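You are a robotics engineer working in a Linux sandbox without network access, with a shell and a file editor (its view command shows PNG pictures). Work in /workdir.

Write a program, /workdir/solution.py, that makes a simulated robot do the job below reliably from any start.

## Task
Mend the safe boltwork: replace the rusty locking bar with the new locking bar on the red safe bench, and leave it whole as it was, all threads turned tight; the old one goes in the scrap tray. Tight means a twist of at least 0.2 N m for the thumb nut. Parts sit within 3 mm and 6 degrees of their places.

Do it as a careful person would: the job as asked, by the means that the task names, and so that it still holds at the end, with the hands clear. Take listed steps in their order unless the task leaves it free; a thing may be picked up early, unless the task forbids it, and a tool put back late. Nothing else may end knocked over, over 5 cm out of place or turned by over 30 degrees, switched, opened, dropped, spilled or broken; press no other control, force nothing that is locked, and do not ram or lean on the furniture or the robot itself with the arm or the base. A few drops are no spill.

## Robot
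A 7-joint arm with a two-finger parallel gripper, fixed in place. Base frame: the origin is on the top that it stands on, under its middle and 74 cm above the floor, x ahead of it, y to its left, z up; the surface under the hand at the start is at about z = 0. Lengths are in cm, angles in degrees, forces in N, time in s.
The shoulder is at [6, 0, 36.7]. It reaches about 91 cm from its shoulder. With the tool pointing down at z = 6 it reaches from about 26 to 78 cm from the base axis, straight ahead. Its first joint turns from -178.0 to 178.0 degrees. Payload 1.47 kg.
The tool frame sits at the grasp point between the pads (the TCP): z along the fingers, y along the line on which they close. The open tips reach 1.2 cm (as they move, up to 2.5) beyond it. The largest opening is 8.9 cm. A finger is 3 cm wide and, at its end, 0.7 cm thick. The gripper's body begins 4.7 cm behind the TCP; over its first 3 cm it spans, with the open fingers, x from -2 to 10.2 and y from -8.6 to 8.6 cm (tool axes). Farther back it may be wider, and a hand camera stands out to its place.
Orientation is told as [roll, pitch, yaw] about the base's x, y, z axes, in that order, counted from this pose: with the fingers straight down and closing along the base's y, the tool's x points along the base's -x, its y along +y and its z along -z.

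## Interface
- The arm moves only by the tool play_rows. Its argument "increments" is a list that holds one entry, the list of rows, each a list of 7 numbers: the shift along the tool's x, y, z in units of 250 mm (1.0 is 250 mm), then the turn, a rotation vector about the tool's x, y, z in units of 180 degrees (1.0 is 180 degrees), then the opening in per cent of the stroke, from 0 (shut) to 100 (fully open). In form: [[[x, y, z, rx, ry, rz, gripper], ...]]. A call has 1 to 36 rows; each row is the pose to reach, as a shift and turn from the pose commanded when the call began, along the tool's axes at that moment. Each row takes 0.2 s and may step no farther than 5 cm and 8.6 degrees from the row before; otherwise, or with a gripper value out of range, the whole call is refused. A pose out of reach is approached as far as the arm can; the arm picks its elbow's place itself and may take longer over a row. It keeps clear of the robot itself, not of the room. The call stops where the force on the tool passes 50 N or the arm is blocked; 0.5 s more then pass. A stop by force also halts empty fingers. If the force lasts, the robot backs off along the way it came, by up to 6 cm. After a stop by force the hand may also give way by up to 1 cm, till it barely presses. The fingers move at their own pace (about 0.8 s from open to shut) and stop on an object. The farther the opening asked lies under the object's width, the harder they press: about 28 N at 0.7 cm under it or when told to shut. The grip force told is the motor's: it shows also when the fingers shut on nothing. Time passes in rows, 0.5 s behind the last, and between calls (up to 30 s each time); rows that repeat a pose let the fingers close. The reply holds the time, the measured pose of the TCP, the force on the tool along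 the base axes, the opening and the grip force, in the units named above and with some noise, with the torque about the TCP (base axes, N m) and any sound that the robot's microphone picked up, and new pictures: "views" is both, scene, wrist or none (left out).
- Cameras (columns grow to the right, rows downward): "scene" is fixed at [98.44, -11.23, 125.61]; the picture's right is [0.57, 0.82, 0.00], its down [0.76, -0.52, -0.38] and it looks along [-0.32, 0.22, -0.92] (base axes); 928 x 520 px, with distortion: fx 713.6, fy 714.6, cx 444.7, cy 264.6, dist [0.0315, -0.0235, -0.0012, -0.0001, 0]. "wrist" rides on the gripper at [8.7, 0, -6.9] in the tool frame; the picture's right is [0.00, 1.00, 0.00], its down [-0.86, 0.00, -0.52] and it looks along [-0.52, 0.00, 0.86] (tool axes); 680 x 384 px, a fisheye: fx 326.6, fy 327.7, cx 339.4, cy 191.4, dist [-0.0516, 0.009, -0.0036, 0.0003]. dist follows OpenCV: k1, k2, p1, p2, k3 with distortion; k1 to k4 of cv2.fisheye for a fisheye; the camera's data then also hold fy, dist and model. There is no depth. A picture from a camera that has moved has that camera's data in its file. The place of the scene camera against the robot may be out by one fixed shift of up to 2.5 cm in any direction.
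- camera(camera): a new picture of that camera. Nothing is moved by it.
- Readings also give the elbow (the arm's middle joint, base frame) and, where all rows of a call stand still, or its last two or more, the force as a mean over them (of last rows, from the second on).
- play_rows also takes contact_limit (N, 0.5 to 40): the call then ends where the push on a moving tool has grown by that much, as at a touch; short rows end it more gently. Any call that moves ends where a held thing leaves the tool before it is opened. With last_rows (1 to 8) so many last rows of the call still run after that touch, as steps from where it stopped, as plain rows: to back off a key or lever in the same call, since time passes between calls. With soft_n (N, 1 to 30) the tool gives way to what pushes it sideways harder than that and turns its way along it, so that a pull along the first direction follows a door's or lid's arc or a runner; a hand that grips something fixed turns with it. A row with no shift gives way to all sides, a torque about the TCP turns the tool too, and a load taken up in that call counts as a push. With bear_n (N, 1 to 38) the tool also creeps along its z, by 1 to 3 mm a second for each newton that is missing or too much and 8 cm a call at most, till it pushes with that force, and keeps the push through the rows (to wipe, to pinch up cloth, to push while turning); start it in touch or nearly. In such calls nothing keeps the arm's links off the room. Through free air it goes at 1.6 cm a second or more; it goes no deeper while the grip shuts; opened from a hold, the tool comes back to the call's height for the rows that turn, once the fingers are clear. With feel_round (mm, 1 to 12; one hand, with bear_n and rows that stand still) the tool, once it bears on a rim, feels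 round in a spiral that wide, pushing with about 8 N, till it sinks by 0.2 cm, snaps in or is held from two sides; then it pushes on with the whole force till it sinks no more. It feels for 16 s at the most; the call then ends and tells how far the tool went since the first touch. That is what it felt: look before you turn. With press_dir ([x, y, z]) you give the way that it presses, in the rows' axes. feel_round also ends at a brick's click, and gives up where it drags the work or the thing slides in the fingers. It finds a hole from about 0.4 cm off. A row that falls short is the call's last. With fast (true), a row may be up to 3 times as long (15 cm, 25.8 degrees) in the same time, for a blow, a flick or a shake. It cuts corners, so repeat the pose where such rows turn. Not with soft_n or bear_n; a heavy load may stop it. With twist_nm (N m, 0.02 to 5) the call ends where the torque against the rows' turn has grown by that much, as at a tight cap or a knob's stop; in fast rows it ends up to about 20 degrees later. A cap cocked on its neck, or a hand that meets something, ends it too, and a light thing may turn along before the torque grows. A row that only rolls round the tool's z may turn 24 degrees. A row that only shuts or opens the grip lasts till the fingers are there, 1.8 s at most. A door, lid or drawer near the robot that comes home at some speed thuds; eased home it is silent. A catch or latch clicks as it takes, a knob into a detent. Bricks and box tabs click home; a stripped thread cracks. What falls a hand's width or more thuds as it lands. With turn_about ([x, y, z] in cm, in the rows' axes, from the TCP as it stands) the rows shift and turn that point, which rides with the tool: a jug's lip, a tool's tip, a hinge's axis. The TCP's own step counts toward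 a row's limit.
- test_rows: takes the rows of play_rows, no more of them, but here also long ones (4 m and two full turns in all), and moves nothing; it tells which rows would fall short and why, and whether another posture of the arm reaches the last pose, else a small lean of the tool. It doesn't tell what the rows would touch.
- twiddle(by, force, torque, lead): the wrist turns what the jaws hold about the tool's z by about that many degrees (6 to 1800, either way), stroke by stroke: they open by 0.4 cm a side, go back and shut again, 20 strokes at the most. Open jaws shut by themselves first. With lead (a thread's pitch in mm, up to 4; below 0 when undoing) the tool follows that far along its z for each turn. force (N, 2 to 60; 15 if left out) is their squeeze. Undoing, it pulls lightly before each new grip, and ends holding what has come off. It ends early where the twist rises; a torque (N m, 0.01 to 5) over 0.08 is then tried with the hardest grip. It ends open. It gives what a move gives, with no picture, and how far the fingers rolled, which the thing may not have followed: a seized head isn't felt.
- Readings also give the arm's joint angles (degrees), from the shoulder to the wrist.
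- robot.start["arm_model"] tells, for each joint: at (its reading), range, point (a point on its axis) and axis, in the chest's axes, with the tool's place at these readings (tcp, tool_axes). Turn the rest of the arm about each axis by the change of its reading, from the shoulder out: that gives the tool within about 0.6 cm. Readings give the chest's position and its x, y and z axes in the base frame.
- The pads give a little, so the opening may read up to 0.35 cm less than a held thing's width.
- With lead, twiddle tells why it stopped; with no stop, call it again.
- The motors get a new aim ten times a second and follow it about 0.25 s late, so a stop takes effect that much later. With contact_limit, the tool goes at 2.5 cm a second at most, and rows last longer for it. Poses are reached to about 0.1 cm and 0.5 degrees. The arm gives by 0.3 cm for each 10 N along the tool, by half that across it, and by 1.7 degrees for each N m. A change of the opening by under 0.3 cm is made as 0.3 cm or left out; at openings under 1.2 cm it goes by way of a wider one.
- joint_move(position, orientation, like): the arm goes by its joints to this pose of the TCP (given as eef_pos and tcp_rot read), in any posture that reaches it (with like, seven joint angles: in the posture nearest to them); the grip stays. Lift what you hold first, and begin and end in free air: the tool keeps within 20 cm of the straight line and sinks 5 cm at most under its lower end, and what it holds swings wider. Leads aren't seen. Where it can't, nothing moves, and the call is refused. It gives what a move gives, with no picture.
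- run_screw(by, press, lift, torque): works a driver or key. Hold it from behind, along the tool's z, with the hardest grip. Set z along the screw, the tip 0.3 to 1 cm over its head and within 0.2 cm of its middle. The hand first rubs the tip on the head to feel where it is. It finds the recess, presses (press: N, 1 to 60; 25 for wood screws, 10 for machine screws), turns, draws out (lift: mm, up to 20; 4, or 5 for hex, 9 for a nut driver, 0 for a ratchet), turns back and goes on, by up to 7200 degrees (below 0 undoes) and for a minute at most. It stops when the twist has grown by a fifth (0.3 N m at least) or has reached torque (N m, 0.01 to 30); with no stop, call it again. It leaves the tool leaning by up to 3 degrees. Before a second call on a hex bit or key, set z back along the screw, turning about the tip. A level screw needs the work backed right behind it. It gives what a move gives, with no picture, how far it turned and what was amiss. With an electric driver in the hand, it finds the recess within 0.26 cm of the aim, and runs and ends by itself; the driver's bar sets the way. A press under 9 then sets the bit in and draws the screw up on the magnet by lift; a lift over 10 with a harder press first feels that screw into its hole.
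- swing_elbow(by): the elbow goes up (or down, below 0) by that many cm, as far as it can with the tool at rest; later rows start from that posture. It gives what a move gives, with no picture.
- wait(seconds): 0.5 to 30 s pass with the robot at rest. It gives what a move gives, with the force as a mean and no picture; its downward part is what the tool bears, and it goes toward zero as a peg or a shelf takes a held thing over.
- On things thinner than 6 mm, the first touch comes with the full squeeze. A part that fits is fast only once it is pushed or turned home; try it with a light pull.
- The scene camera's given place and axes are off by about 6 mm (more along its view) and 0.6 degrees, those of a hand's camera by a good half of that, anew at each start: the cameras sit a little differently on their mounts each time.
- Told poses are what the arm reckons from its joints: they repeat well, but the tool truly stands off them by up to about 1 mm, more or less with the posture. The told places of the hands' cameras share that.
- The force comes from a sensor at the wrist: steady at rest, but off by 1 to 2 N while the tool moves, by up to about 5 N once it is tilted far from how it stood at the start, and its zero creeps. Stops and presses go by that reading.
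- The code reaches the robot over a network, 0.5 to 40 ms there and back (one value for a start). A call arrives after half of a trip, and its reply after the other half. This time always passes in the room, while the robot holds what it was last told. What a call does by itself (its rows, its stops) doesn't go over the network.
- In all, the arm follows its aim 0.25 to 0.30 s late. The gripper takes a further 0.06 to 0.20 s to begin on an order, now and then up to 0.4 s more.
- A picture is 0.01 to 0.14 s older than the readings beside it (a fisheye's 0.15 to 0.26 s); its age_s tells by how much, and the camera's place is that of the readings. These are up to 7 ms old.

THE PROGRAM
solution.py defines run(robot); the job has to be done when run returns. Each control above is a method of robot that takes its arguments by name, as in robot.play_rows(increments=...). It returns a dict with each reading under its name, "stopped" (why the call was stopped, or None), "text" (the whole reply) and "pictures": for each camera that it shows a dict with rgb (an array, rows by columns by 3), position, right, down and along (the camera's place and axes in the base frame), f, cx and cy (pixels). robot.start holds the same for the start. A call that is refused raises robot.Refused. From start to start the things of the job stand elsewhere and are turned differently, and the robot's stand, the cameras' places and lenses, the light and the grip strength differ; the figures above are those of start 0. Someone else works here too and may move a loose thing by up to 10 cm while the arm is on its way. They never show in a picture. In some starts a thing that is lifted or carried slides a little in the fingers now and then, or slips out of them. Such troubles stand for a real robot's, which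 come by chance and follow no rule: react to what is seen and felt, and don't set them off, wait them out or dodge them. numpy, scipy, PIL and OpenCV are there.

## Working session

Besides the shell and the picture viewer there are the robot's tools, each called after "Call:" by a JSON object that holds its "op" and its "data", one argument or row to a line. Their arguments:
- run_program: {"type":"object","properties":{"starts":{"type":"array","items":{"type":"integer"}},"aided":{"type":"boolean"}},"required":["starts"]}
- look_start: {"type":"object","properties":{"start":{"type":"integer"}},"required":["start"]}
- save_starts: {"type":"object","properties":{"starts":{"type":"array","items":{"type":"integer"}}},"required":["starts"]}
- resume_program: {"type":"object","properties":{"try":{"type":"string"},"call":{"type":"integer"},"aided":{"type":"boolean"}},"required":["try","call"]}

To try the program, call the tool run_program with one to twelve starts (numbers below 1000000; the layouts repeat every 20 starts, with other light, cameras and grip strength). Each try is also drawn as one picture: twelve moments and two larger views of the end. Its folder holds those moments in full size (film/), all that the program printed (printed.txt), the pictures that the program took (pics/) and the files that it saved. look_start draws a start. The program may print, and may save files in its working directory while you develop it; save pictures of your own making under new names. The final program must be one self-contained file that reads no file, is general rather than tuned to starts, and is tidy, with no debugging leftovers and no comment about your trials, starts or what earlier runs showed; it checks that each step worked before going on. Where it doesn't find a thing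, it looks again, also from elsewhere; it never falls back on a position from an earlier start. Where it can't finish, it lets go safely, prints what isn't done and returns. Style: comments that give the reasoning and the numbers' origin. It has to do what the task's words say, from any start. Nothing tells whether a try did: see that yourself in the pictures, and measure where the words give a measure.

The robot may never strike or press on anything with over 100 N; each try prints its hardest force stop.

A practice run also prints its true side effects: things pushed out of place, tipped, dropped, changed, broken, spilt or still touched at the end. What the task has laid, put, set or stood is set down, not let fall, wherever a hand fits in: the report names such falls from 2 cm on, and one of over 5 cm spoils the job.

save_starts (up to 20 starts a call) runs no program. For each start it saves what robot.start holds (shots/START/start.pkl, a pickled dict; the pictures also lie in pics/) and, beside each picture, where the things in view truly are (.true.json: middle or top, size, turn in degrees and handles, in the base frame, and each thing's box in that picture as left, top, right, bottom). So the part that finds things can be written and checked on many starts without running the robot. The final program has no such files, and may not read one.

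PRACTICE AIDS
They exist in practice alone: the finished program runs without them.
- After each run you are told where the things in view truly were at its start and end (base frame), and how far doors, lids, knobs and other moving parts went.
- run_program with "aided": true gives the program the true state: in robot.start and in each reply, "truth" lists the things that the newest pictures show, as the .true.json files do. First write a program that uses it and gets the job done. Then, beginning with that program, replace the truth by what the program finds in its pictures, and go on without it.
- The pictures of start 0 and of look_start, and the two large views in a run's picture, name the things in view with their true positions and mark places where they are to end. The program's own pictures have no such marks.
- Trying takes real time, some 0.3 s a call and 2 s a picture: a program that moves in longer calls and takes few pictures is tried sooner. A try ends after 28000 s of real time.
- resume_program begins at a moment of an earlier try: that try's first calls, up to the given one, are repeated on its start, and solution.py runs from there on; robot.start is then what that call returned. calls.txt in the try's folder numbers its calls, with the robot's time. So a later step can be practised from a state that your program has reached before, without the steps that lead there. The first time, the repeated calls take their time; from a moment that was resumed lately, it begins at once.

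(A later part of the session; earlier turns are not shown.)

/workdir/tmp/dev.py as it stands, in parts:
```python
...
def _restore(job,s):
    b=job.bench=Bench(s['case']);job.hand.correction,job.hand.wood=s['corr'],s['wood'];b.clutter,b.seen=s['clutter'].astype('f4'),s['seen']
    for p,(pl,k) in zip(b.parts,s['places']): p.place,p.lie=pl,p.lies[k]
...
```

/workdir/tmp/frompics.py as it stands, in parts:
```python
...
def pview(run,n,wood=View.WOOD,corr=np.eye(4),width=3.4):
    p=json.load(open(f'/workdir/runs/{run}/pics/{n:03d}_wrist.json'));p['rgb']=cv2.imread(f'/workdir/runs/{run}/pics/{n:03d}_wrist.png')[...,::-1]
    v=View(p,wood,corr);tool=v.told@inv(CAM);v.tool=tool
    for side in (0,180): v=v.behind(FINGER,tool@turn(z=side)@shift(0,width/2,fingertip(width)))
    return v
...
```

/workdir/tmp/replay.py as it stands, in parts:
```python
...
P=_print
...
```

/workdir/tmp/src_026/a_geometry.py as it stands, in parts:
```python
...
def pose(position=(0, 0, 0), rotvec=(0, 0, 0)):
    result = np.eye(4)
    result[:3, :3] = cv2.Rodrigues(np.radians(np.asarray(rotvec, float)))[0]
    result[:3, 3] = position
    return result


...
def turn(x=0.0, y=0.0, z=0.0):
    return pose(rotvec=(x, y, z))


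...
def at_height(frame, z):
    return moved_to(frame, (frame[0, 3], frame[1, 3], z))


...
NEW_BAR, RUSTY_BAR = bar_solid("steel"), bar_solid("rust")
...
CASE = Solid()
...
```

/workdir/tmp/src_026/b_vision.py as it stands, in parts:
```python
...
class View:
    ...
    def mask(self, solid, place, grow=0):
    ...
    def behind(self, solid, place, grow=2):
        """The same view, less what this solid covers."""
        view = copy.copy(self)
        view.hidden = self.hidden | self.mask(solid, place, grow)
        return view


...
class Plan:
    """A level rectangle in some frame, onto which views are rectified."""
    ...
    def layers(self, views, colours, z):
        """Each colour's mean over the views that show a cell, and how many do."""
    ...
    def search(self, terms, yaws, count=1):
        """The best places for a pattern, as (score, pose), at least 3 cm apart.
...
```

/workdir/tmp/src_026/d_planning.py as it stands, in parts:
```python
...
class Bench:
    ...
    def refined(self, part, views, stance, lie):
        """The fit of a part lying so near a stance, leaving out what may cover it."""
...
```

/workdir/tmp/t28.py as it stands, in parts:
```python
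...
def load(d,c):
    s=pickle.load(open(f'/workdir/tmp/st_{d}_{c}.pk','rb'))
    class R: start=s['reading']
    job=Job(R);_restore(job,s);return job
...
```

```bash
cd /workdir && cat src/f_job.py; cat tmp/t30.py tmp/frompics.py tmp/mkresume.py tmp/dev.py
```

```text
# ---------------------------------------------------------------- the job

LEAD = 1.25          # mm a turn: the nut rises 7 mm in 5.6 turns
THREAD_START = 0.7   # over its seat a nut rests on the thread, steadied by the stud's plain end
NUT_GRIP = 2.8       # the TCP over a nut's foot, which leaves the fingertips 3 mm over the strap
TIGHT = 0.35         # safely over the 0.2 N m asked for, yet under what the pads hold
TIGHT_ENOUGH = 0.26  # the wrist may read 0.05 more than the thread bears
SQUEEZE = 30


class Job(Handler):
    """The steps.  Each first looks or feels how things stand and returns True
    only if they are as they should be; otherwise it acts and is called again."""

    def steps(self):
        yield "finding the boltwork", self.get_bearings
        for number in (0, 1):
            yield f"taking thumb nut {number + 1} off", lambda n=number: self.take_off(self.bench.nuts[n])
        yield "taking the guide strap off", lambda: self.take_off(self.bench.strap)
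        yield "taking the bolt carrier off", lambda: self.take_off(self.bench.carrier)
        yield "laying the rusty bar in the scrap tray", self.scrap_bar
        yield "fitting the new bar", self.fit_bar
        yield "refitting the bolt carrier", lambda: self.fit_plate(self.bench.carrier)
        yield "refitting the guide strap", lambda: self.fit_plate(self.bench.strap)
        for number in (0, 1):
            yield f"tightening thumb nut {number + 1}", lambda n=number: self.fit_nut(self.bench.nuts[n])
        yield "checking that the rusty bar is still in the tray", self.scrap_bar

    def insist(self, step):
        """Repeats a step until it reports success.

        After trouble, a part left in the fingers is put down to be gripped
        afresh; if trouble goes on, something may have been moved unseen.
        """
        troubles, surveyed = 0, 1
        for _ in range(16):  # a nut that has landed upside down takes some eight rounds
            try:
                if self.hand.load:
                    self.park(self.hand.load)
                if troubles > surveyed and step != self.get_bearings:
                    surveyed = troubles
                    self.survey()
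                if step():
                    return
            except Trouble as trouble:
                troubles += 1
                if troubles == 8:
                    raise
                print(f"Trying again: {trouble}.")
        raise Trouble("a part never came to lie right")

    def take_off(self, part):
        self.locate(part)
        if self.bench.on_bench(part):
            return True
        if part.solid is NUT and self.bench.on_stud(part):
            self.run_nut(part, "come off", by=-1800, lead=-LEAD)
            self.hold(part, shift(z=NUT_GRIP) @ DOWN, 2 * NUT_RADIUS)
        else:
            self.take(part)
        self.park(part)
        return False

    def on_nut(self, nut, swing):
        return tool_pose((*nut.seat[:2, 3], max(nut.place[2, 3], nut.seat[2, 3]) + NUT_GRIP), swing)

    def run_nut(self, nut, ending, **turning):
        """Twiddles a nut along its stud until the robot gives this reason for stopping."""
        hand = self.hand
        hand.jaws(2 * NUT_RADIUS + 1.2)
        self.travel(self.on_nut(nut, 0))
        for _ in range(6):  # a call makes about 2.5 turns
            stopped = hand.call("twiddle", force=SQUEEZE, **turning)
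            hand.opening = hand.width
            if ending in stopped:
                return
            if stopped:
                raise Trouble(f"turning the thumb nut ended early: {stopped}")
            # The strokes let the hand wander by a millimetre, so it is centred again.
            nut.place = fit_pose([hand.look()], NUT, nut.place, (0.02, 0.02, 0.5, 0.1, 0.1, 0.1), (16, 10, 6, 4, 2))
            hand.reach(self.on_nut(nut, swing_and_lean(hand.tool)[0]))
        raise Trouble("the thumb nut doesn't follow the fingers")

    def nip_up(self, nut):
        """Measures a seated nut's twist, since a stroke's jolt may end the twiddling short of it.

        The twist grows by 0.03 a degree, so the hand turns in small steps and reads it after each.  Pads
        that slip catch the knurl again every 45 degrees; for a weak grip's sake the aim sinks meanwhile.
        """
        hand, opening = self.hand, self.hand.opening
        self.travel(self.on_nut(nut, 45))
        idle = hand.twist
        hand.jaws(0)
        for aim in np.linspace(TIGHT, TIGHT_ENOUGH, 70):
            if hand.roll(1.5) or hand.twist - idle >= aim:
                break
        twist = hand.twist - idle
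        hand.jaws(opening)
        self.withdraw()
        if twist < TIGHT_ENOUGH:
            raise Trouble("the thumb nut didn't take the twist")
        print(f"A thumb nut is tight with {twist:.2f} N m.")

    def scrap_bar(self):
        bench, bar = self.bench, self.bench.rusty_bar
        self.locate(bench.tray)
        self.locate(bar)
        if bench.in_tray(bar):
            return True
        self.take(bar, bench.tray_places(bar))
        for _ in range(3):
            goal = self.hover(bar, lambda: bench.tray_places(bar))
            if bench.unmoved(bench.tray, self.hand.look()) and self.lay_down(bar, goal, TRAY_FLOOR):
                return False
            self.locate(bench.tray)
        raise Trouble("the rusty bar didn't get down to the tray's floor")

    def fit_bar(self):
        """Polished steel is hard to see in the steel case, so there the bar is checked by touch."""
        bar = self.bench.new_bar
        if self.bench.over_slot(bar):
            self.lift_bar_out()
        self.lay_bar_in()
        if not bar.upright:
            self.roll_bar_upright()
        bar.place = bar.seat
        return self.pinch_pin(7.45, 90)

    def lay_bar_in(self):
        """Lays the new bar in its slot a little forward, as its head clears the stop by only 1 mm."""
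        bar = self.bench.new_bar
        self.locate(bar)
        goals = [[(0, bar.seat @ shift(x=forward) @ bar.lie.pose)] for forward in (0.3, 0.7)]
        self.take(bar, goals[0])
        for options in goals:
            if self.lower(bar, self.hover(bar, options.copy)) > 0.2:
                self.press(soft_n=2)  # the slot's edges guide the round shank in
            if bar.place[2, 3] < bar.seat[2, 3] + 0.3:
                self.let_go(bar)
                return
        raise Trouble("the new bar didn't go down into its slot")

    def lift_bar_out(self):
        """Feels for the new bar in its slot and parks it where it can be seen."""
        bar = self.bench.new_bar
        between_walls = self.fingertips_at(-3.3, 5.4)
        self.rise()
        self.hand.jaws(3.4)
        bar.place = at_height(bar.seat @ shift(x=9), 1)  # if it isn't there, it is sought in front of the slot first
        self.travel(between_walls)
        self.grip(bar, inv(between_walls) @ bar.seat @ bar.lie.pose, 2.0, wider=1.0)  # as across its head's corners
        self.park(bar)

    def fingertips_at(self, x, z, yaw=0):
        """The upright tool with its fingertips at this point of the middle slot, closing across it at yaw 0."""
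        poses = [self.bench.case @ pose((x, 0, z), (0, 0, yaw + flip)) @ DOWN @ shift(z=-fingertip(1.8))
                 for flip in (0, 180)]
        return min(poses, key=lambda tool: abs(swing_and_lean(tool)[0]))

    def pinch_pin(self, z, yaw):
        """Shuts the fingertips on the new bar's pin, which draws it to its place; tells whether it was there."""
        hand = self.hand
        self.rise()
        hand.jaws(3.6)
        self.travel(self.fingertips_at(CARRIER_SEAT[0, 3], z, yaw))
        for opening in (2.0, 1.3, 0):  # by stages, so that the pin is pushed and not struck
            hand.jaws(opening)
        found = 0.3 < hand.width < 1.1
        hand.jaws(2.0)
        self.withdraw()
        return found

    def roll_bar_upright(self):
        """Rolls a bar that lies on its side.  In the slot, unlike on the bench, the
        hand can lean by 30 degrees either way; a pinch at the pin does the rest."""
        hand, bar = self.hand, self.bench.new_bar
        upright, toward_pin = self.fingertips_at(-3.3, 5.75), bar.lie.pose[1, 2]

        def leant(angle):
            return bar.seat @ turn(x=toward_pin * angle) @ inv(bar.seat) @ upright

        self.rise()
        hand.jaws(2.9)
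        self.travel(leant(-30) @ shift(z=-APPROACH))
        hand.reach(leant(-30))
        self.grip(bar, inv(hand.tool) @ bar.place, 2.0)
        lift = shift(z=0.6)  # the head's corners sweep 0.4 below its faces
        hand.reach(lift @ leant(-30), limit=12)
        hand.move(*[lift @ leant(angle) for angle in range(-26, 31, 4)], contact_limit=12)
        hand.touch_down(1.0)
        hand.release(2.9)
        bar.place, bar.lie = bar.seat, bar.lies[0]
        self.withdraw()
        self.pinch_pin(7.9, 0)

    def put_on_pins(self, part, goals):
        """Lowers the held part over its pins or studs, feeling round for them if it lands on top."""
        for _ in range(2):
            goal = self.hover(part, goals.copy, NUT_HOVER if part.solid is NUT else HOVER)
            self.lower(part, goal)
            for manner in ({"soft_n": 2}, {"feel_round": 4}):
                if part.place[2, 3] - goal[2, 3] > 0.25:
                    self.press(**manner)
            if part.place[2, 3] - goal[2, 3] < 0.3:
                self.let_go(part)
                return
        raise Trouble(f"the {part.name} didn't go down onto its seat")

    def fit_plate(self, plate):
        self.locate(plate)
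        if self.bench.seated(plate):
            return True
        goals = [(0, plate.seat)]
        self.take(plate, goals)
        self.put_on_pins(plate, goals)
        return False

    def fit_nut(self, nut):
        self.locate(nut)
        if not self.bench.on_stud(nut):
            if not (nut.upright and self.bench.on_bench(nut)):
                self.take(nut)
                self.park(nut)
                return False
            goals = [(0, nut.seat @ pose((0, 0, THREAD_START), (0, 0, yaw))) for yaw in range(0, 360, 30)]
            self.take(nut, goals)
            self.put_on_pins(nut, goals)
            return False
        self.run_nut(nut, "torque asked for", by=1800, lead=LEAD, torque=TIGHT)
        self.withdraw()
        self.locate(nut)
        if not self.bench.seated(nut):
            raise Trouble("the thumb nut is tight before it is down")
        self.nip_up(nut)
        return True

    def stand_clear(self):
        """Lets down whatever is still held where the hand is, and lifts the hand away."""
        hand = self.hand
        if hand.load:
            hand.touch_down(hand.tool[2, 3])
            hand.release(hand.width + 1)
        hand.move(at_height(hand.tool, max(30, hand.tool[2, 3])))


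def run(robot):
    job = Job(robot)
    steps = list(job.steps())
    try:
        while steps:
            job.insist(steps[0][1])
            steps.pop(0)
        print("The boltwork is mended.")
    except Trouble as trouble:
        print(f"Stopped because {trouble}. Not done: {'; '.join(name for name, _ in steps)}.")
    try:
        job.stand_clear()
    except Trouble as trouble:
        print(f"The hand couldn't be lifted clear: {trouble}.")
from frompics import *
_S['echo']=True
run='034_start118';b,wood,corr=bearings(run)
vs=[pview(run,n,wood,corr) for n in (234,236,238,240)]
for p in [*b.nuts,b.strap,b.carrier,b.rusty_bar]: p.place=at_height(p.place,-50)
def put(p,c,yaw): p.place=pose(c,(0,0,yaw))@shift(*_OFF[p.name.replace('new ','')])
put(b.carrier,(-11.1,-36.7,.35),-115);put(b.strap,(-13.2,-59.1,.35),-18);put(b.nuts[0],(28.2,-64.2,.8),0);put(b.nuts[1],(-3.6,-62.3,.8),0);put(b.rusty_bar,(16.8,-78.9,2.05),-54)
pickle.dump((dict(case=b.case,corr=corr,wood=wood,clutter=b.clutter.astype('f2'),seen=b.seen,places=[(p.place,0) for p in b.parts])),open('s118.pk','wb'))
bar=b.new_bar;old=bar.place;put(bar,(8.9,-60.1,1.65),58);T=bar.place;P(_cf(b,T))
ims=[]
for n in (218,221,223,225,228,231):
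    v=pview(run,n,wood,corr).behind(CASE,b.case)
    P(n,likeness([v],NEW_BAR,T),edge_strength(v,NEW_BAR,T[None]))
    c=v.project(apply(T,(-3,0,0))).astype(int);sl=np.s_[max(0,c[1]-60):c[1]+60,c[0]-60:c[0]+60]
    m=v.mask(NEW_BAR,T);o=np.dstack([v.colour('steel')*255,m*120,v.hidden*120])
    ims.append(np.vstack([cv2.resize(np.uint8(x[sl]),(260,260),interpolation=cv2.INTER_CUBIC) for x in (v.rgb,o)]))
cv2.imwrite('m.png',np.hstack(ims)[...,::-1])
vs=[pview(run,n,wood,corr) for n in (221,223,225,228,231)]
f=b.refined(bar,vs,T,bar.lies[0]);P(f.score,_cf(b,f.place))
P([_cf(b,g) for g in b.guesses(bar,vs,Plan(shift(*old[:2,3]),(-20,20),(-20,20),.25))])
g=b.best_grip(bar,[(0,bar.seat@shift(x=.3))])
if g: P(b.way_out(bar,np.vstack([apply(T@g.pose,hand_points(2.0)),apply(T,bar.points)])))
else: b.best_drag(bar)
# rebuilds views and the job's state from an unaided run's pictures
from replay import *
import json,os
def picnums(run): return [int(os.path.basename(f).split('_')[0]) for f in sorted(glob.glob(f'/workdir/runs/{run}/pics/*_wrist.png'),key=lambda f:int(os.path.basename(f).split('_')[0]))]
CAM=np.eye(4);CAM[:3]=np.array([[0,1,0],[-0.857,0,-0.515],[-0.515,0,0.857],[8.7,0,-6.9]]).T
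def pview(run,n,wood=View.WOOD,corr=np.eye(4),width=3.4):
    p=json.load(open(f'/workdir/runs/{run}/pics/{n:03d}_wrist.json'));p['rgb']=cv2.imread(f'/workdir/runs/{run}/pics/{n:03d}_wrist.png')[...,::-1]
    v=View(p,wood,corr);tool=v.told@inv(CAM);v.tool=tool
    for side in (0,180): v=v.behind(FINGER,tool@turn(z=side)@shift(0,width/2,fingertip(width)))
    return v
def bearings(run):
    N=picnums(run)[1:]
    v=pview(run,N[0],width=8.88);wood=v.wood=v.bench_chroma();case=find_case(v)
    case,corr=calibrate([pview(run,n,wood,width=8.88) for n in N[1:7]],case)
    b=Bench(case);vs=[pview(run,n,wood,corr,8.88) for n in N[7:11]]
    for p in (b.new_bar,b.tray): b.search(p,vs,b.plan)
    b.chart(vs,None)
    return b,wood,corr
__all__=[k for k in globals() if not k.startswith('__')]
# mkresume.py NSTEPS RUN:CALL... : appends a resuming run() to solution.py; the state is picked by the tool's place
import sys,pickle,zlib,base64,os
n=int(sys.argv[1]);S=[]
for a in sys.argv[2:]:
    d,c=a.split(':');f=f'/workdir/tmp/st_{d}_{c}.pk'
    if not os.path.exists(f): os.system(f'cd /workdir/tmp && python mkstate.py {d} {c}')
    S.append(pickle.load(open(f,'rb')))
b=base64.b64encode(zlib.compress(pickle.dumps(S)))
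open('/workdir/solution.py','a').write(f'''
import zlib as _z,base64 as _b64
def _stepsr(job):
    _ST=min(_pk.loads(_z.decompress(_b64.b64decode({b!r}))),key=lambda s:norm(np.subtract(s['reading']['eef_pos'],job.hand.reading['eef_pos'])))
    _restore(job,_ST)
    if _ST['load']:
        p=job.hand.load=job.bench.parts[_ST['load'][0]];p.held,p.width=_ST['load'][1:];p.gripped=p.held;job.hand.opening=0
    return list(_stepsd(job))[_ST['step']:_ST['step']+{n}]
Job.steps=_stepsr
''')


# ---- dev hooks
import pickle as _pk, time as _time, traceback as _tb
np.set_printoptions(precision=2, suppress=True, linewidth=200)
_LOG=[];_REC=[];_S={}
_OFF={'thumb nut':(0,0,-.8),'guide strap':(0,0,-.35),'bolt carrier':(2.55,0,-.35),'locking bar':(0,0,-.65),'rusty locking bar':(0,0,-.65),'scrap tray':(0,0,-1.2)}
_print=print
def _log(*a):
    s=f"[{len(_REC)} {_S.get('t',0):.0f}] "+' '.join(str(round(float(x),2)) if isinstance(x,(float,np.floating)) else str(x) for x in a);_LOG.append(s)
    if _S.get('echo'): _print(s)
def print(*a):
    _log('##',*a)
    if 'Trying' not in a[0]: _print(f'[{len(_REC)}]',a[0][:130])
class _Robot:
    def __init__(s,r): s.r=r;s.start=r.start;s.Refused=r.Refused
    def __getattr__(s,n):
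        def f(**k):
            try: o=getattr(s.r,n)(**k)
            except s.r.Refused as e:
                _REC.append((n,k,str(e)));raise
            d=dict(o);d['pictures']={c:dict(p,rgb=cv2.imencode('.png',np.asarray(p['rgb'],np.uint8))[1]) for c,p in (o.get('pictures') or {}).items()};_REC.append((n,k,d))
            if 'time_s' in o:_S['t']=o['time_s']
            if o.get('pictures'):_S['truth']=o.get('truth')
            st=o.get('stopped')
            if n=='twiddle': _log('twiddle',o.get('fingers rolled'),o['eef_pos'][2],o['width'],st)
            elif st and 'changed by as much' not in st: _log('STOP',n,st.split(';')[0],o.get('width'),o.get('eef_pos'))
            if 'heard' in o['text']: _log('HEARD',o.get('heard'))
            if 'out of reach' in o['text'] and n!='swing_elbow': _log('OUT OF REACH')
            return o
        return f
def _cf(b,T):
    e=inv(b.case)@T;return np.r_[e[:3,3],yaw_of(e),tilt_of(e)].round(1)
def _err(part):
    n=part.name.replace('new ','');c=apply(part.place,-np.array(_OFF[n]))
    T=[t for t in _S.get('truth') or [] if t['name']==n and 'centre' in t]
    if not T: return ''
    t=min(T,key=lambda t:norm(t['centre']-c));m=2 if n in('scrap tray',) else 1
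    return f"err {(c-t['centre']).round(2)} yaw {wrap(m*(yaw_of(part.place)-t['yaw']))/m:.0f} truetilt {t['tilt']}"
def _wrap(cls,name,after):
    f=getattr(cls,name)
    def g(s,*a,**k):
        t=_time.time();r=f(s,*a,**k);_S['dt']=round(_time.time()-t,1);after(s,r,*a);return r
    setattr(cls,name,g)
_wrap(Bench,'refined',lambda s,r,p,v,g,l:(_S.setdefault('sc',[]).append((round(r.merit,2),round(r.score,2),[l is x for x in p.lies].index(True))),len(v)==1 and _log(' check',p.name,_S.pop('sc')[0][1],norm((r.place-p.place)[:3,3]))))
def _tops():
    sc=sorted(_S.pop('sc',[]))[::-1];return ' '.join('%.2f(%.2f)/%d'%x for i,x in enumerate(sc) if x[2] not in [y[2] for y in sc[:i]])
_wrap(Bench,'adopt',lambda s,r,p,v,*a:_log({2:' see',4:' survey',5:' seek'}.get(len(v)),p.name,r,_tops(),*((_cf(s,p.place),_err(p)) if r else ()),_S['dt']))
_wrap(Bench,'best_grip',lambda s,r,p,*g:r and _log(' grip',p.name,r.width,r.pose[:3,3].round(1),'lean',round(tilt_of(p.place@r.pose@DOWN)),np.array(s.awkwardness(p.place@r.pose,p,r.width)),_S['dt']))
_wrap(Handler,'hold',lambda s,r,p,*a:setattr(p,'gripped',p.held))
_wrap(Bench,'way_out',lambda s,r,*a:r and _log(' way out',r[-1]))
_wrap(Handler,'measure_grip',lambda s,r,p:_log(' held',p.name,'SLID' if r else '',(p.held-p.gripped)[:3,3],'turn',rotvec_of(p.held@inv(p.gripped))[1],_err(p)))
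_wrap(Handler,'lower',lambda s,r,p,g:_log(' lower',p.name,r,_cf(s.bench,g)))
_wrap(Hand,'unfold',lambda s,r,*a:_log(' unfold',np.round(s.reading['joint angles'])))
_wrap(Handler,'press',lambda s,r,*a:_log(' pressed',_cf(s.bench,s.hand.load.place if s.hand.load else s.hand.tool@shift(z=fingertip(0))),s.hand.reading['ft_force']))
_wrap(Bench,'best_drag',lambda s,r,p:_log(' DRAG',p.name,*((_cf(s,r[0].pose@shift(z=fingertip(0))@DOWN),r[0].width,r[1],(r[2]@s.case[:3,:3]).round(1)) if r else (None,)),_S['dt']))
_wrap(Job,'pinch_pin',lambda s,r,*a:_log(' pinch',a,r))
_STATES={}
def _state(job):
    b,h=job.bench,job.hand
    return dict(case=b.case,corr=h.correction,wood=h.wood,clutter=b.clutter.astype('f2'),seen=b.seen,places=[(p.place,[p.lie is x for x in p.lies].index(True)) for p in b.parts])
def _restore(job,s):
    b=job.bench=Bench(s['case']);job.hand.correction,job.hand.wood=s['corr'],s['wood'];b.clutter,b.seen=s['clutter'].astype('f4'),s['seen']
    for p,(pl,k) in zip(b.parts,s['places']): p.place,p.lie=pl,p.lies[k]
_steps=Job.steps
def _stepsd(job):
    for i,(n,f) in enumerate(_steps(job)):
        def g(f=f,i=i):
            if i and i not in _STATES: _STATES[i]=(len(_REC),_state(job))
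            return f()
        yield n,(g if i else f)
Job.steps=_stepsd
_run=run
def run(robot):
    try: _run(_Robot(robot))
    except Exception: _print(_tb.format_exc()[-1500:]);_LOG.append(_tb.format_exc())
    open('log.txt','w').write('\n'.join(_LOG)+'\n')
    _b=_pk.dumps(({k:v for k,v in robot.start.items() if k!='pictures'},_REC))
    for i in range(0,len(_b),35000000): open(f'rec.{i//35000000}','wb').write(_b[i:i+35000000])
    _pk.dump(_STATES,open('states.pkl','wb'))
```

```bash
cd /workdir/tmp && cat replay.py | head -40; cat ed.py; grep -n "" ../runs/034_start118/calls.txt | sed -n '215,262p' | cut -c1-170; ls ../runs/034_start118 ../runs/034_start118/pics | grep -v json | tr '\n' ' '
```

```text
import glob,sys
exec(''.join(open(f).read() for f in sorted(glob.glob('/workdir/src/[a-z]_*.py')))+open('/workdir/tmp/dev.py').read())
_src=open('/workdir/tmp/lib.py').read();exec(_src[_src.index('from data'):])
class End(BaseException): pass
def rundir(d): return glob.glob(f'/workdir/runs/{d}')[0]
@functools.lru_cache(maxsize=2)
def record(d): return pickle.loads(b''.join(open(f,'rb').read() for f in sorted(glob.glob(rundir(d)+'/rec.*'))))
def withpics(d,i,o):
    o=dict(o);o['pictures']={c:dict(p,rgb=cv2.imdecode(p['rgb'],1)) for c,p in o['pictures'].items()};return o
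class Fake:
    class Refused(Exception): pass
    def __init__(s,d,stop): s.d=d;s.start,s.rec=record(d);s.i=0;s.stop=stop
    def __getattr__(s,n):
        def f(**k):
            if s.i>=min(s.stop,len(s.rec)): raise End
            m,_,o=s.rec[s.i];s.i+=1
            if m!=n: _print('DIVERGED at',s.i,m,n);raise End
            if isinstance(o,str): raise s.Refused(o)
            return withpics(s.d,s.i,o)
        return f
def replay(d,stop=1e9,echo=False):
    _S['echo']=echo;_REC.clear();job=Job(_Robot(Fake(d,stop)))
    try:
        for n,s in job.steps(): job.insist(s)
    except (End,Trouble): pass
    _S['echo']=True
    return job
def viewat(d,i,job):
    "view of call i (1-based) with the hand put at the reading before it"
    rec=record(d)[1];h=job.hand
    h.reading=[o for n,k,o in rec[:i] if 'eef_pos' in o][-1]
    class R:
        def camera(s,**k): return withpics(d,i,rec[i-1][2])
    r=h.robot;h.robot=R();v=h.look();h.robot=r;return v
P=_print
__all__=[k for k in globals() if not k.startswith('__')]
def ed(f,*pairs):
    p='/workdir/src/'+f if not f.startswith('/') else f;s=open(p).read()
    for a,b in zip(pairs[::2],pairs[1::2]):
        if isinstance(a,tuple):
            assert s.count(a[0])==1,('start',s.count(a[0]),a[0]);i=s.index(a[0]);j=s.index(a[1],i+len(a[0])) if a[1] else len(s);s=s[:i]+b+s[j:]
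        else:
            assert s.count(a)==1,(s.count(a),a);s=s.replace(a,b)
    open(p,'w').write(s)
215:215 840.2 s camera
216:216 859.3 s play_rows
217:217 859.3 s camera
218:218 862.7 s play_rows
219:219 862.7 s camera
220:220 866.6 s play_rows
221:221 866.6 s camera
222:222 871.2 s play_rows
223:223 871.2 s camera
224:224 875.7 s play_rows
225:225 876.7 s swing_elbow
226:226 876.7 s camera
227:227 885.3 s play_rows
228:228 887.0 s play_rows
229:229 887.0 s camera
230:230 889.4 s play_rows
231:231 889.4 s camera
232:232 892.0 s play_rows
233:233 892.0 s camera
234:234 894.3 s play_rows
235:235 894.3 s camera
236:236 907.2 s play_rows
237:237 907.2 s camera
238:238 910.5 s play_rows
239:239 910.5 s camera
240:240 914.0 s play_rows
241:241 914.0 s camera
242:242 918.6 s play_rows
243:243 918.6 s camera
244:244 923.1 s play_rows
245:245 924.3 s swing_elbow
246:246 924.3 s camera
247:247 933.0 s play_rows
248:248 935.6 s play_rows
249:249 935.6 s camera
250:250 937.9 s play_rows
251:251 937.9 s camera
252:252 940.5 s play_rows
253:253 940.5 s camera
254:254 942.9 s play_rows
255:255 942.9 s camera
256:256 957.0 s play_rows
257:257 957.0 s camera
258:258 960.3 s play_rows
259:259 960.3 s camera
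260:260 965.0 s play_rows
261:261 965.0 s camera
262:262 969.5 s play_rows
../runs/034_start118: calls.txt film film.png pics printed.txt solution.py  ../runs/034_start118/pics: 000_scene.png 000_wrist.png 002_scene.png 004_wrist.png 007_wrist.png 009_wrist.png 013_wrist.png 016_wrist.png 018_wrist.png 022_wrist.png 025_wrist.png 027_wrist.png 029_wrist.png 032_wrist.png 035_wrist.png 037_wrist.png 046_wrist.png 050_wrist.png 054_wrist.png 063_wrist.png 071_wrist.png 073_wrist.png 077_wrist.png 079_wrist.png 086_wrist.png 090_wrist.png 1001_wrist.png 102_wrist.png 111_wrist.png 113_wrist.png 115_wrist.png 117_wrist.png 122_wrist.png 130_wrist.png 134_wrist.png 143_wrist.png 145_wrist.png 147_wrist.png 150_wrist.png 155_wrist.png 162_wrist.png 170_wrist.png 172_wrist.png 174_wrist.png 176_wrist.png 178_wrist.png 180_wrist.png 186_wrist.png 194_wrist.png 196_wrist.png 202_wrist.png 205_wrist.png 207_wrist.png 209_wrist.png 212_wrist.png 214_wrist.png 218_wrist.png 221_wrist.png 223_wrist.png 225_wrist.png 228_wrist.png 231_wrist.png 234_wrist.png 236_wrist.png 238_wrist.png 240_wrist.png 242_wrist.png 245_wrist.png 247_wrist.png 249_wrist.png 252_wrist.png 255_wrist.png 257_wrist.png 259_wrist.png 261_wrist.png 263_wrist.png 266_wrist.png 268_wrist.png 270_wrist.png 273_wrist.png 276_wrist.png 278_wrist.png 280_wrist.png 282_wrist.png 284_wrist.png 287_wrist.png 289_wrist.png 291_wrist.png 294_wrist.png 296_wrist.png 298_wrist.png 300_wrist.png 302_wrist.png 304_wrist.png 306_wrist.png 309_wrist.png 312_wrist.png 315_wrist.png 318_wrist.png 320_wrist.png 322_wrist.png 324_wrist.png 327_wrist.png 329_wrist.png 331_wrist.png 333_wrist.png 336_wrist.png 339_wrist.png 342_wrist.png 344_wrist.png 347_wrist.png 350_wrist.png 352_wrist.png 354_wrist.png 356_wrist.png 358_wrist.png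 361_wrist.png 363_wrist.png 365_wrist.png 368_wrist.png 371_wrist.png 373_wrist.png 375_wrist.png 377_wrist.png 379_wrist.png 381_wrist.png 383_wrist.png 385_wrist.png 389_wrist.png 392_wrist.png 394_wrist.png 396_wrist.png 398_wrist.png 400_wrist.png 402_wrist.png 404_wrist.png 406_wrist.png 409_wrist.png 411_wrist.png 414_wrist.png 416_wrist.png 418_wrist.png 420_wrist.png 422_wrist.png 424_wrist.png 426_wrist.png 429_wrist.png 432_wrist.png 434_wrist.png 436_wrist.png 438_wrist.png 440_wrist.png 442_wrist.png 445_wrist.png 447_wrist.png 449_wrist.png 452_wrist.png 455_wrist.png 457_wrist.png 460_wrist.png 463_wrist.png 465_wrist.png 467_wrist.png 469_wrist.png 471_wrist.png 473_wrist.png 476_wrist.png 478_wrist.png 481_wrist.png 484_wrist.png 486_wrist.png 488_wrist.png 490_wrist.png 492_wrist.png 494_wrist.png 496_wrist.png 498_wrist.png 501_wrist.png 505_wrist.png 507_wrist.png 509_wrist.png 511_wrist.png 513_wrist.png 515_wrist.png 517_wrist.png 519_wrist.png 522_wrist.png 524_wrist.png 526_wrist.png 528_wrist.png 530_wrist.png 532_wrist.png 534_wrist.png 536_wrist.png 539_wrist.png 542_wrist.png 545_wrist.png 547_wrist.png 549_wrist.png 551_wrist.png 553_wrist.png 555_wrist.png 557_wrist.png 559_wrist.png 561_wrist.png 564_wrist.png 567_wrist.png 569_wrist.png 573_wrist.png 576_wrist.png 578_wrist.png 580_wrist.png 582_wrist.png 584_wrist.png 586_wrist.png 588_wrist.png 590_wrist.png 593_wrist.png 596_wrist.png 598_wrist.png 600_wrist.png 602_wrist.png 604_wrist.png 607_wrist.png 609_wrist.png 611_wrist.png 614_wrist.png 617_wrist.png 619_wrist.png 621_wrist.png 623_wrist.png 625_wrist.png 627_wrist.png 629_wrist.png 631_wrist.png 634_wrist.png 636_wrist.png 638_wrist.png 640_wrist.png 642_wrist.png 645_wrist.png 647_wrist.png 650_wrist.png 652_wrist.png 655_wrist.png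 658_wrist.png 660_wrist.png 662_wrist.png 664_wrist.png 667_wrist.png 669_wrist.png 671_wrist.png 673_wrist.png 675_wrist.png 677_wrist.png 680_wrist.png 682_wrist.png 685_wrist.png 689_wrist.png 691_wrist.png 693_wrist.png 695_wrist.png 697_wrist.png 699_wrist.png 701_wrist.png 703_wrist.png 706_wrist.png 709_wrist.png 711_wrist.png 713_wrist.png 715_wrist.png 717_wrist.png 719_wrist.png 722_wrist.png 724_wrist.png 727_wrist.png 730_wrist.png 733_wrist.png 735_wrist.png 737_wrist.png 740_wrist.png 742_wrist.png 744_wrist.png 746_wrist.png 749_wrist.png 751_wrist.png 753_wrist.png 755_wrist.png 757_wrist.png 759_wrist.png 761_wrist.png 764_wrist.png 766_wrist.png 769_wrist.png 772_wrist.png 774_wrist.png 776_wrist.png 778_wrist.png 781_wrist.png 783_wrist.png 785_wrist.png 787_wrist.png 789_wrist.png 792_wrist.png 795_wrist.png 797_wrist.png 800_wrist.png 803_wrist.png 805_wrist.png 807_wrist.png 809_wrist.png 811_wrist.png 813_wrist.png 815_wrist.png 817_wrist.png 820_wrist.png 823_wrist.png 825_wrist.png 827_wrist.png 829_wrist.png 832_wrist.png 834_wrist.png 836_wrist.png 838_wrist.png 841_wrist.png 844_wrist.png 846_wrist.png 848_wrist.png 850_wrist.png 852_wrist.png 854_wrist.png 856_wrist.png 858_wrist.png 861_wrist.png 863_wrist.png 865_wrist.png 867_wrist.png 869_wrist.png 871_wrist.png 873_wrist.png 875_wrist.png 877_wrist.png 880_wrist.png 884_wrist.png 886_wrist.png 888_wrist.png 890_wrist.png 892_wrist.png 894_wrist.png 896_wrist.png 898_wrist.png 900_wrist.png 903_wrist.png 906_wrist.png 908_wrist.png 911_wrist.png 914_wrist.png 916_wrist.png 918_wrist.png 920_wrist.png 922_wrist.png 924_wrist.png 926_wrist.png 928_wrist.png 931_wrist.png 935_wrist.png 937_wrist.png 939_wrist.png 941_wrist.png 943_wrist.png 945_wrist.png 947_wrist.png 949_wrist.png 952_wrist.png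 955_wrist.png 957_wrist.png 959_wrist.png 961_wrist.png 963_wrist.png 965_wrist.png 967_wrist.png 969_wrist.png 972_wrist.png 974_wrist.png 976_wrist.png 978_wrist.png 980_wrist.png 982_wrist.png 984_wrist.png 987_wrist.png 989_wrist.png 992_wrist.png 995_wrist.png 997_wrist.png 999_wrist.png 
```

```bash
cd /workdir/tmp && time python t30.py; cd .. && cmp solution.py tmp/final_033.py
```

```text
[0 0]  survey new locking bar True 0.97(0.95)/0 0.89(0.99)/1 0.88(0.99)/2 [ -5.3 -14.    1.  -79.4   0. ]  2.5
[0 0]  survey scrap tray True 1.43(1.41)/0 [ 11.3 -13.8   0.    6.1   0. ]  0.3
[ -7.6  -6.2   1.  102.8   0. ]
218 0.4947243928909302 [0.3]
221 0.6326912045478821 [0.32]
223 0.713977038860321 [0.3]
225 0.6414095759391785 [0.27]
228 0.6776123642921448 [0.32]
231 0.7157526016235352 [0.34]
1.007669 [ -7.7  -6.1   1.  103.6   0. ]
[array([  9.7, -27.3,   1. , 134.8,   0. ]), array([  -6.2,  -38.9,    1. , -177.2,    0. ]), array([  6.6,   2. ,   9.5, 134.8,   0. ]), array([  -3.5,  -36.3,    3.4, -177.2,    0. ]), array([-12.3, -34.2,   9.2, 136.3,  33.6]), array([-11.7, -34.8,   9.7, 136.7,  19.4])]
[0 0]  DRAG new locking bar [ -6.3 -11.9   3.6 -90.   10. ] 0 1.4 [-0.3 -3.   0. ] 2.0
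real	0m14.485s
user	0m14.217s
sys	0m0.164s
```

View /workdir/tmp/m.png

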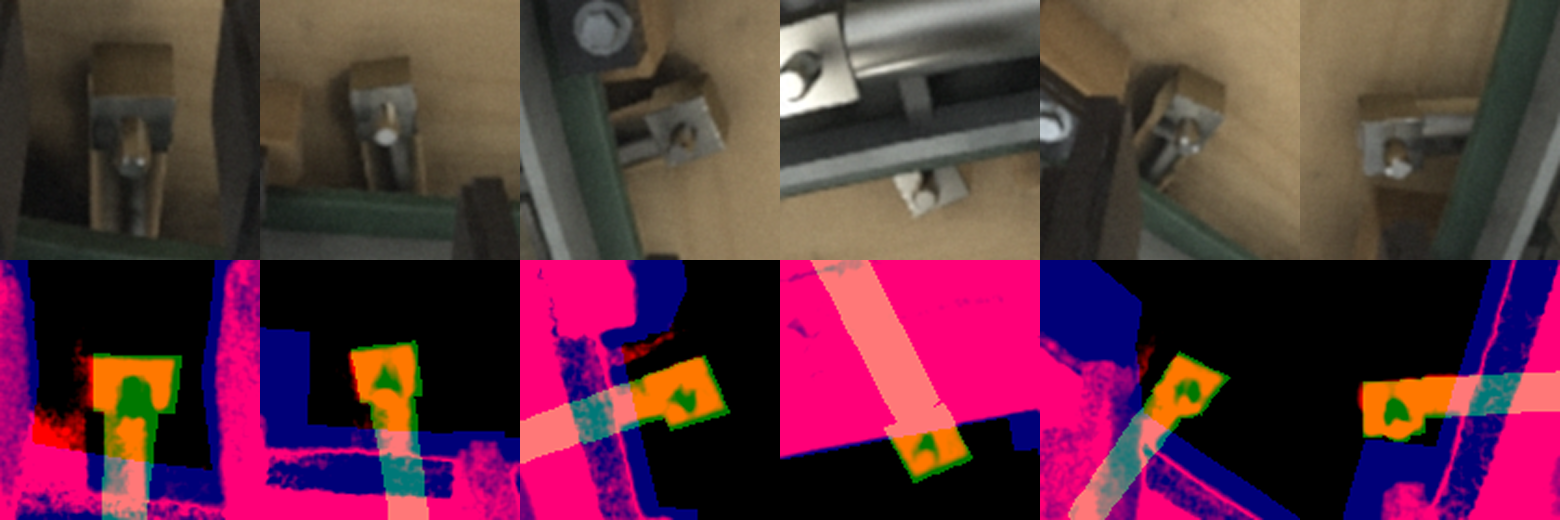

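```bash
cd /workdir/tmp && cat > t31.py <<'E'
from frompics import *
import time
run='034_start118'
s=pickle.load(open('s118.pk','rb'))
class J: pass
j=J();j.hand=J();_restore(j,s);b=j.bench;wood,corr=s['wood'],s['corr']
bar=b.new_bar
for nums in [(221,223,225,228,231),(234,236,238,240),(242,245,247,249,252),(263,266,268,270,273)]:
    vs=[pview(run,n,wood,corr) for n in nums]
    bs=[v.behind(CASE,b.case) for v in vs]
    plan=Plan(b.case,(-32,8),(-16,16),0.25)
    solid=bar.solid;h=-solid.points[:,2].min()
    (layer,),count=plan.layers(bs,[solid.colour],h+solid.level)
    layer[count==0]=0.2
    pl=plan.search([(layer,[solid.figure],0,1),(layer,[solid.figure],1.5,-1)],range(0,180,6),6)
    P(nums)
    for sc,p in pl:
        p=at_height(p,h)
        fs=[b.refined(bar,vs,p@turn(z=y),bar.lies[0]) for y in (0,180)]
        f=max(fs,key=lambda f:f.merit);f=b.refined(bar,vs,f.place,f.lie)
        P('  %.3f'%sc,_cf(b,p),'-> %.2f'%f.score,_cf(b,f.place))
    if nums[0]==221: cv2.imwrite('m.png',cv2.resize(np.uint8(layer*255),None,fx=6,fy=6,interpolation=0))
E
time python t31.py
```

```text
(221, 223, 225, 228, 231)
  0.218 [ -8.   -6.2   1.  108.    0. ] -> 1.01 [ -7.7  -6.1   1.  103.7   0. ]
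  0.201 [ -7.   -9.2   1.  108.    0. ] -> 0.37 [ -7.1  -9.2   1.  -79.3   0. ]
  0.188 [ -6.  -12.5   1.  108.    0. ] -> 0.27 [ -6.1 -13.3   1.  -77.8   0. ]
  0.136 [ -2.5 -10.3   1.    0.    0. ] -> 0.63 [-2.3 -9.5  1.  12.   0. ]
  0.134 [-5.  -6.8  1.  60.   0. ] -> 0.56 [-4.9 -6.2  1.  68.4  0. ]
  0.112 [-10.2  -8.2   1.  156.    0. ] -> 0.34 [-10.9  -9.3   1.  167.3   0. ]
(234, 236, 238, 240)
  0.121 [-26.7 -12.7   1.   90.    0. ] -> 0.22 [-26.1 -12.2   1.  -89.2   0. ]
  0.114 [-7.  -6.5  1.  96.   0. ] -> 0.69 [-7.1 -6.1  1.  97.4  0. ]
  0.108 [-26.7   6.    1.   90.    0. ] -> 0.24 [-26.7   6.    1.  -90.    0. ]
  0.107 [-27.2 -15.8   1.  120.    0. ] -> 0.30 [-27.  -15.6   1.  119.4   0. ]
  0.104 [-2.5 -9.7  1.  18.   0. ] -> 0.53 [-2.3 -9.1  1.  15.7  0. ]
  0.097 [-6.5 -9.5  1.  84.   0. ] -> 0.34 [ -6.7  -9.5   1.  -94.6   0. ]
(242, 245, 247, 249, 252)
  0.221 [ -7.5  -6.2   1.  102.    0. ] -> 1.05 [ -7.6  -6.1   1.  103.2   0. ]
  0.206 [ -7.   -9.2   1.  108.    0. ] -> 0.36 [ -6.9  -9.3   1.  -74.7   0. ]
  0.192 [ -6.  -12.2   1.  108.    0. ] -> 0.30 [ -5.9 -13.5   1.  -76.8   0. ]
  0.137 [ -2.2 -10.2   1.    0.    0. ] -> 0.65 [-2.3 -9.5  1.  11.8  0. ]
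  0.129 [-10.  -8.   1. 150.   0.] -> 0.38 [-10.8  -8.7   1.  159.1   0. ]
  0.119 [-4.5 -6.8  1.  54.   0. ] -> 0.52 [-3.7 -7.   1.  48.5  0. ]
(263, 266, 268, 270, 273)
  0.218 [ -8.   -6.2   1.  108.    0. ] -> 1.03 [ -7.8  -6.1   1.  105.1   0. ]
  0.201 [ -7.   -9.2   1.  108.    0. ] -> 0.35 [ -7.2  -9.1   1.4 -76.1   2.5]
  0.188 [ -6.  -12.2   1.  108.    0. ] -> 0.31 [ -5.8 -13.6   1.  -76.1   0. ]
  0.138 [ 1.8 11.   1.  90.   0. ] -> 1.09 [ 1.3 10.7  1.  91.6  0. ]
  0.134 [ 1.8 14.   1.  90.   0. ] -> 0.49 [ 1.4 12.   1.  92.1  0. ]
  0.134 [-3.  -9.2  1.  18.   0. ] -> 0.70 [-2.4 -9.3  1.  14.1  0. ]
real	0m7.032s
user	0m7.013s
sys	0m0.079s
```

View /workdir/tmp/m.png

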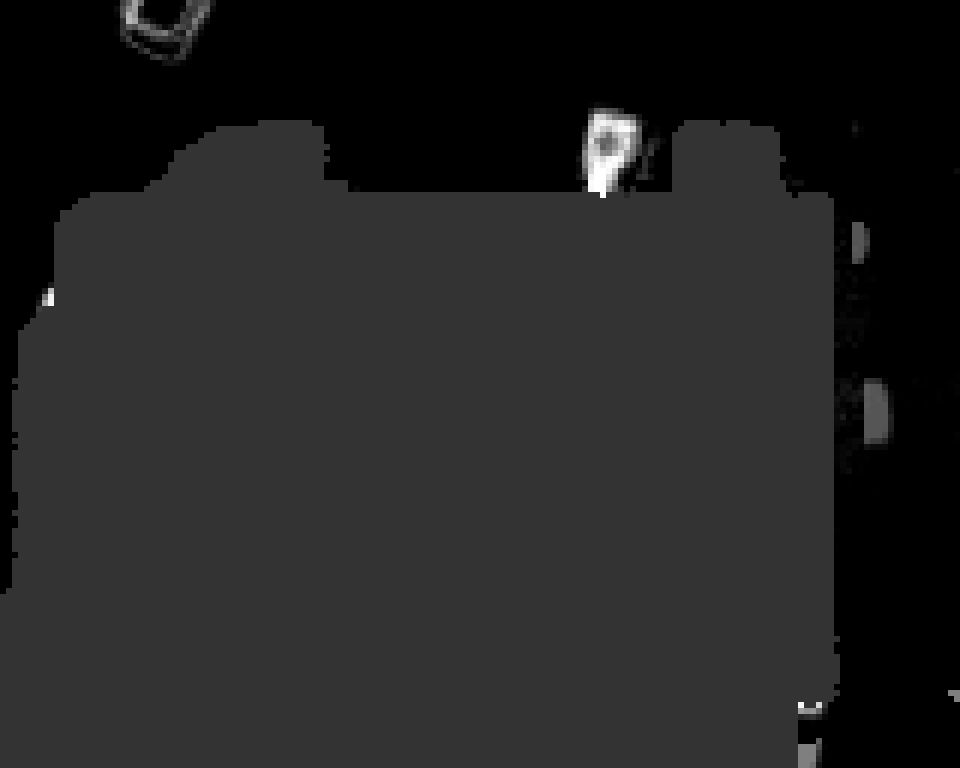

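```bash
cd /workdir/tmp && cat > t32.py <<'E'
from frompics import *
run='034_start118'
s=pickle.load(open('s118.pk','rb'))
class J: pass
j=J();j.hand=J();_restore(j,s);b=j.bench;wood,corr=s['wood'],s['corr']
T=b.case@pose((1.3,10.7,1),(0,0,91.6))
ims=[]
for n in (263,266,268,270,273):
    v=pview(run,n,wood,corr).behind(CASE,b.case)
    im=np.uint8(v.rgb).copy()
    for TT,c in ((T,(0,255,0)),(b.case@pose((9.7,-27.3,1),(0,0,134.8)),(255,0,0)),(b.case@pose((-6.2,-38.9,1),(0,0,-177)),(0,0,255))):
        m=np.uint8(v.mask(NEW_BAR,TT));cs,_=cv2.findContours(m,cv2.RETR_EXTERNAL,cv2.CHAIN_APPROX_NONE);cv2.drawContours(im,cs,-1,c,1)
    ims.append(im)
ims.append(ims[0]*0)
cv2.imwrite('m.png',np.vstack([np.hstack(ims[i:i+2]) for i in (0,2,4)])[...,::-1])
E
python t32.py
```

```text
(no output)
```

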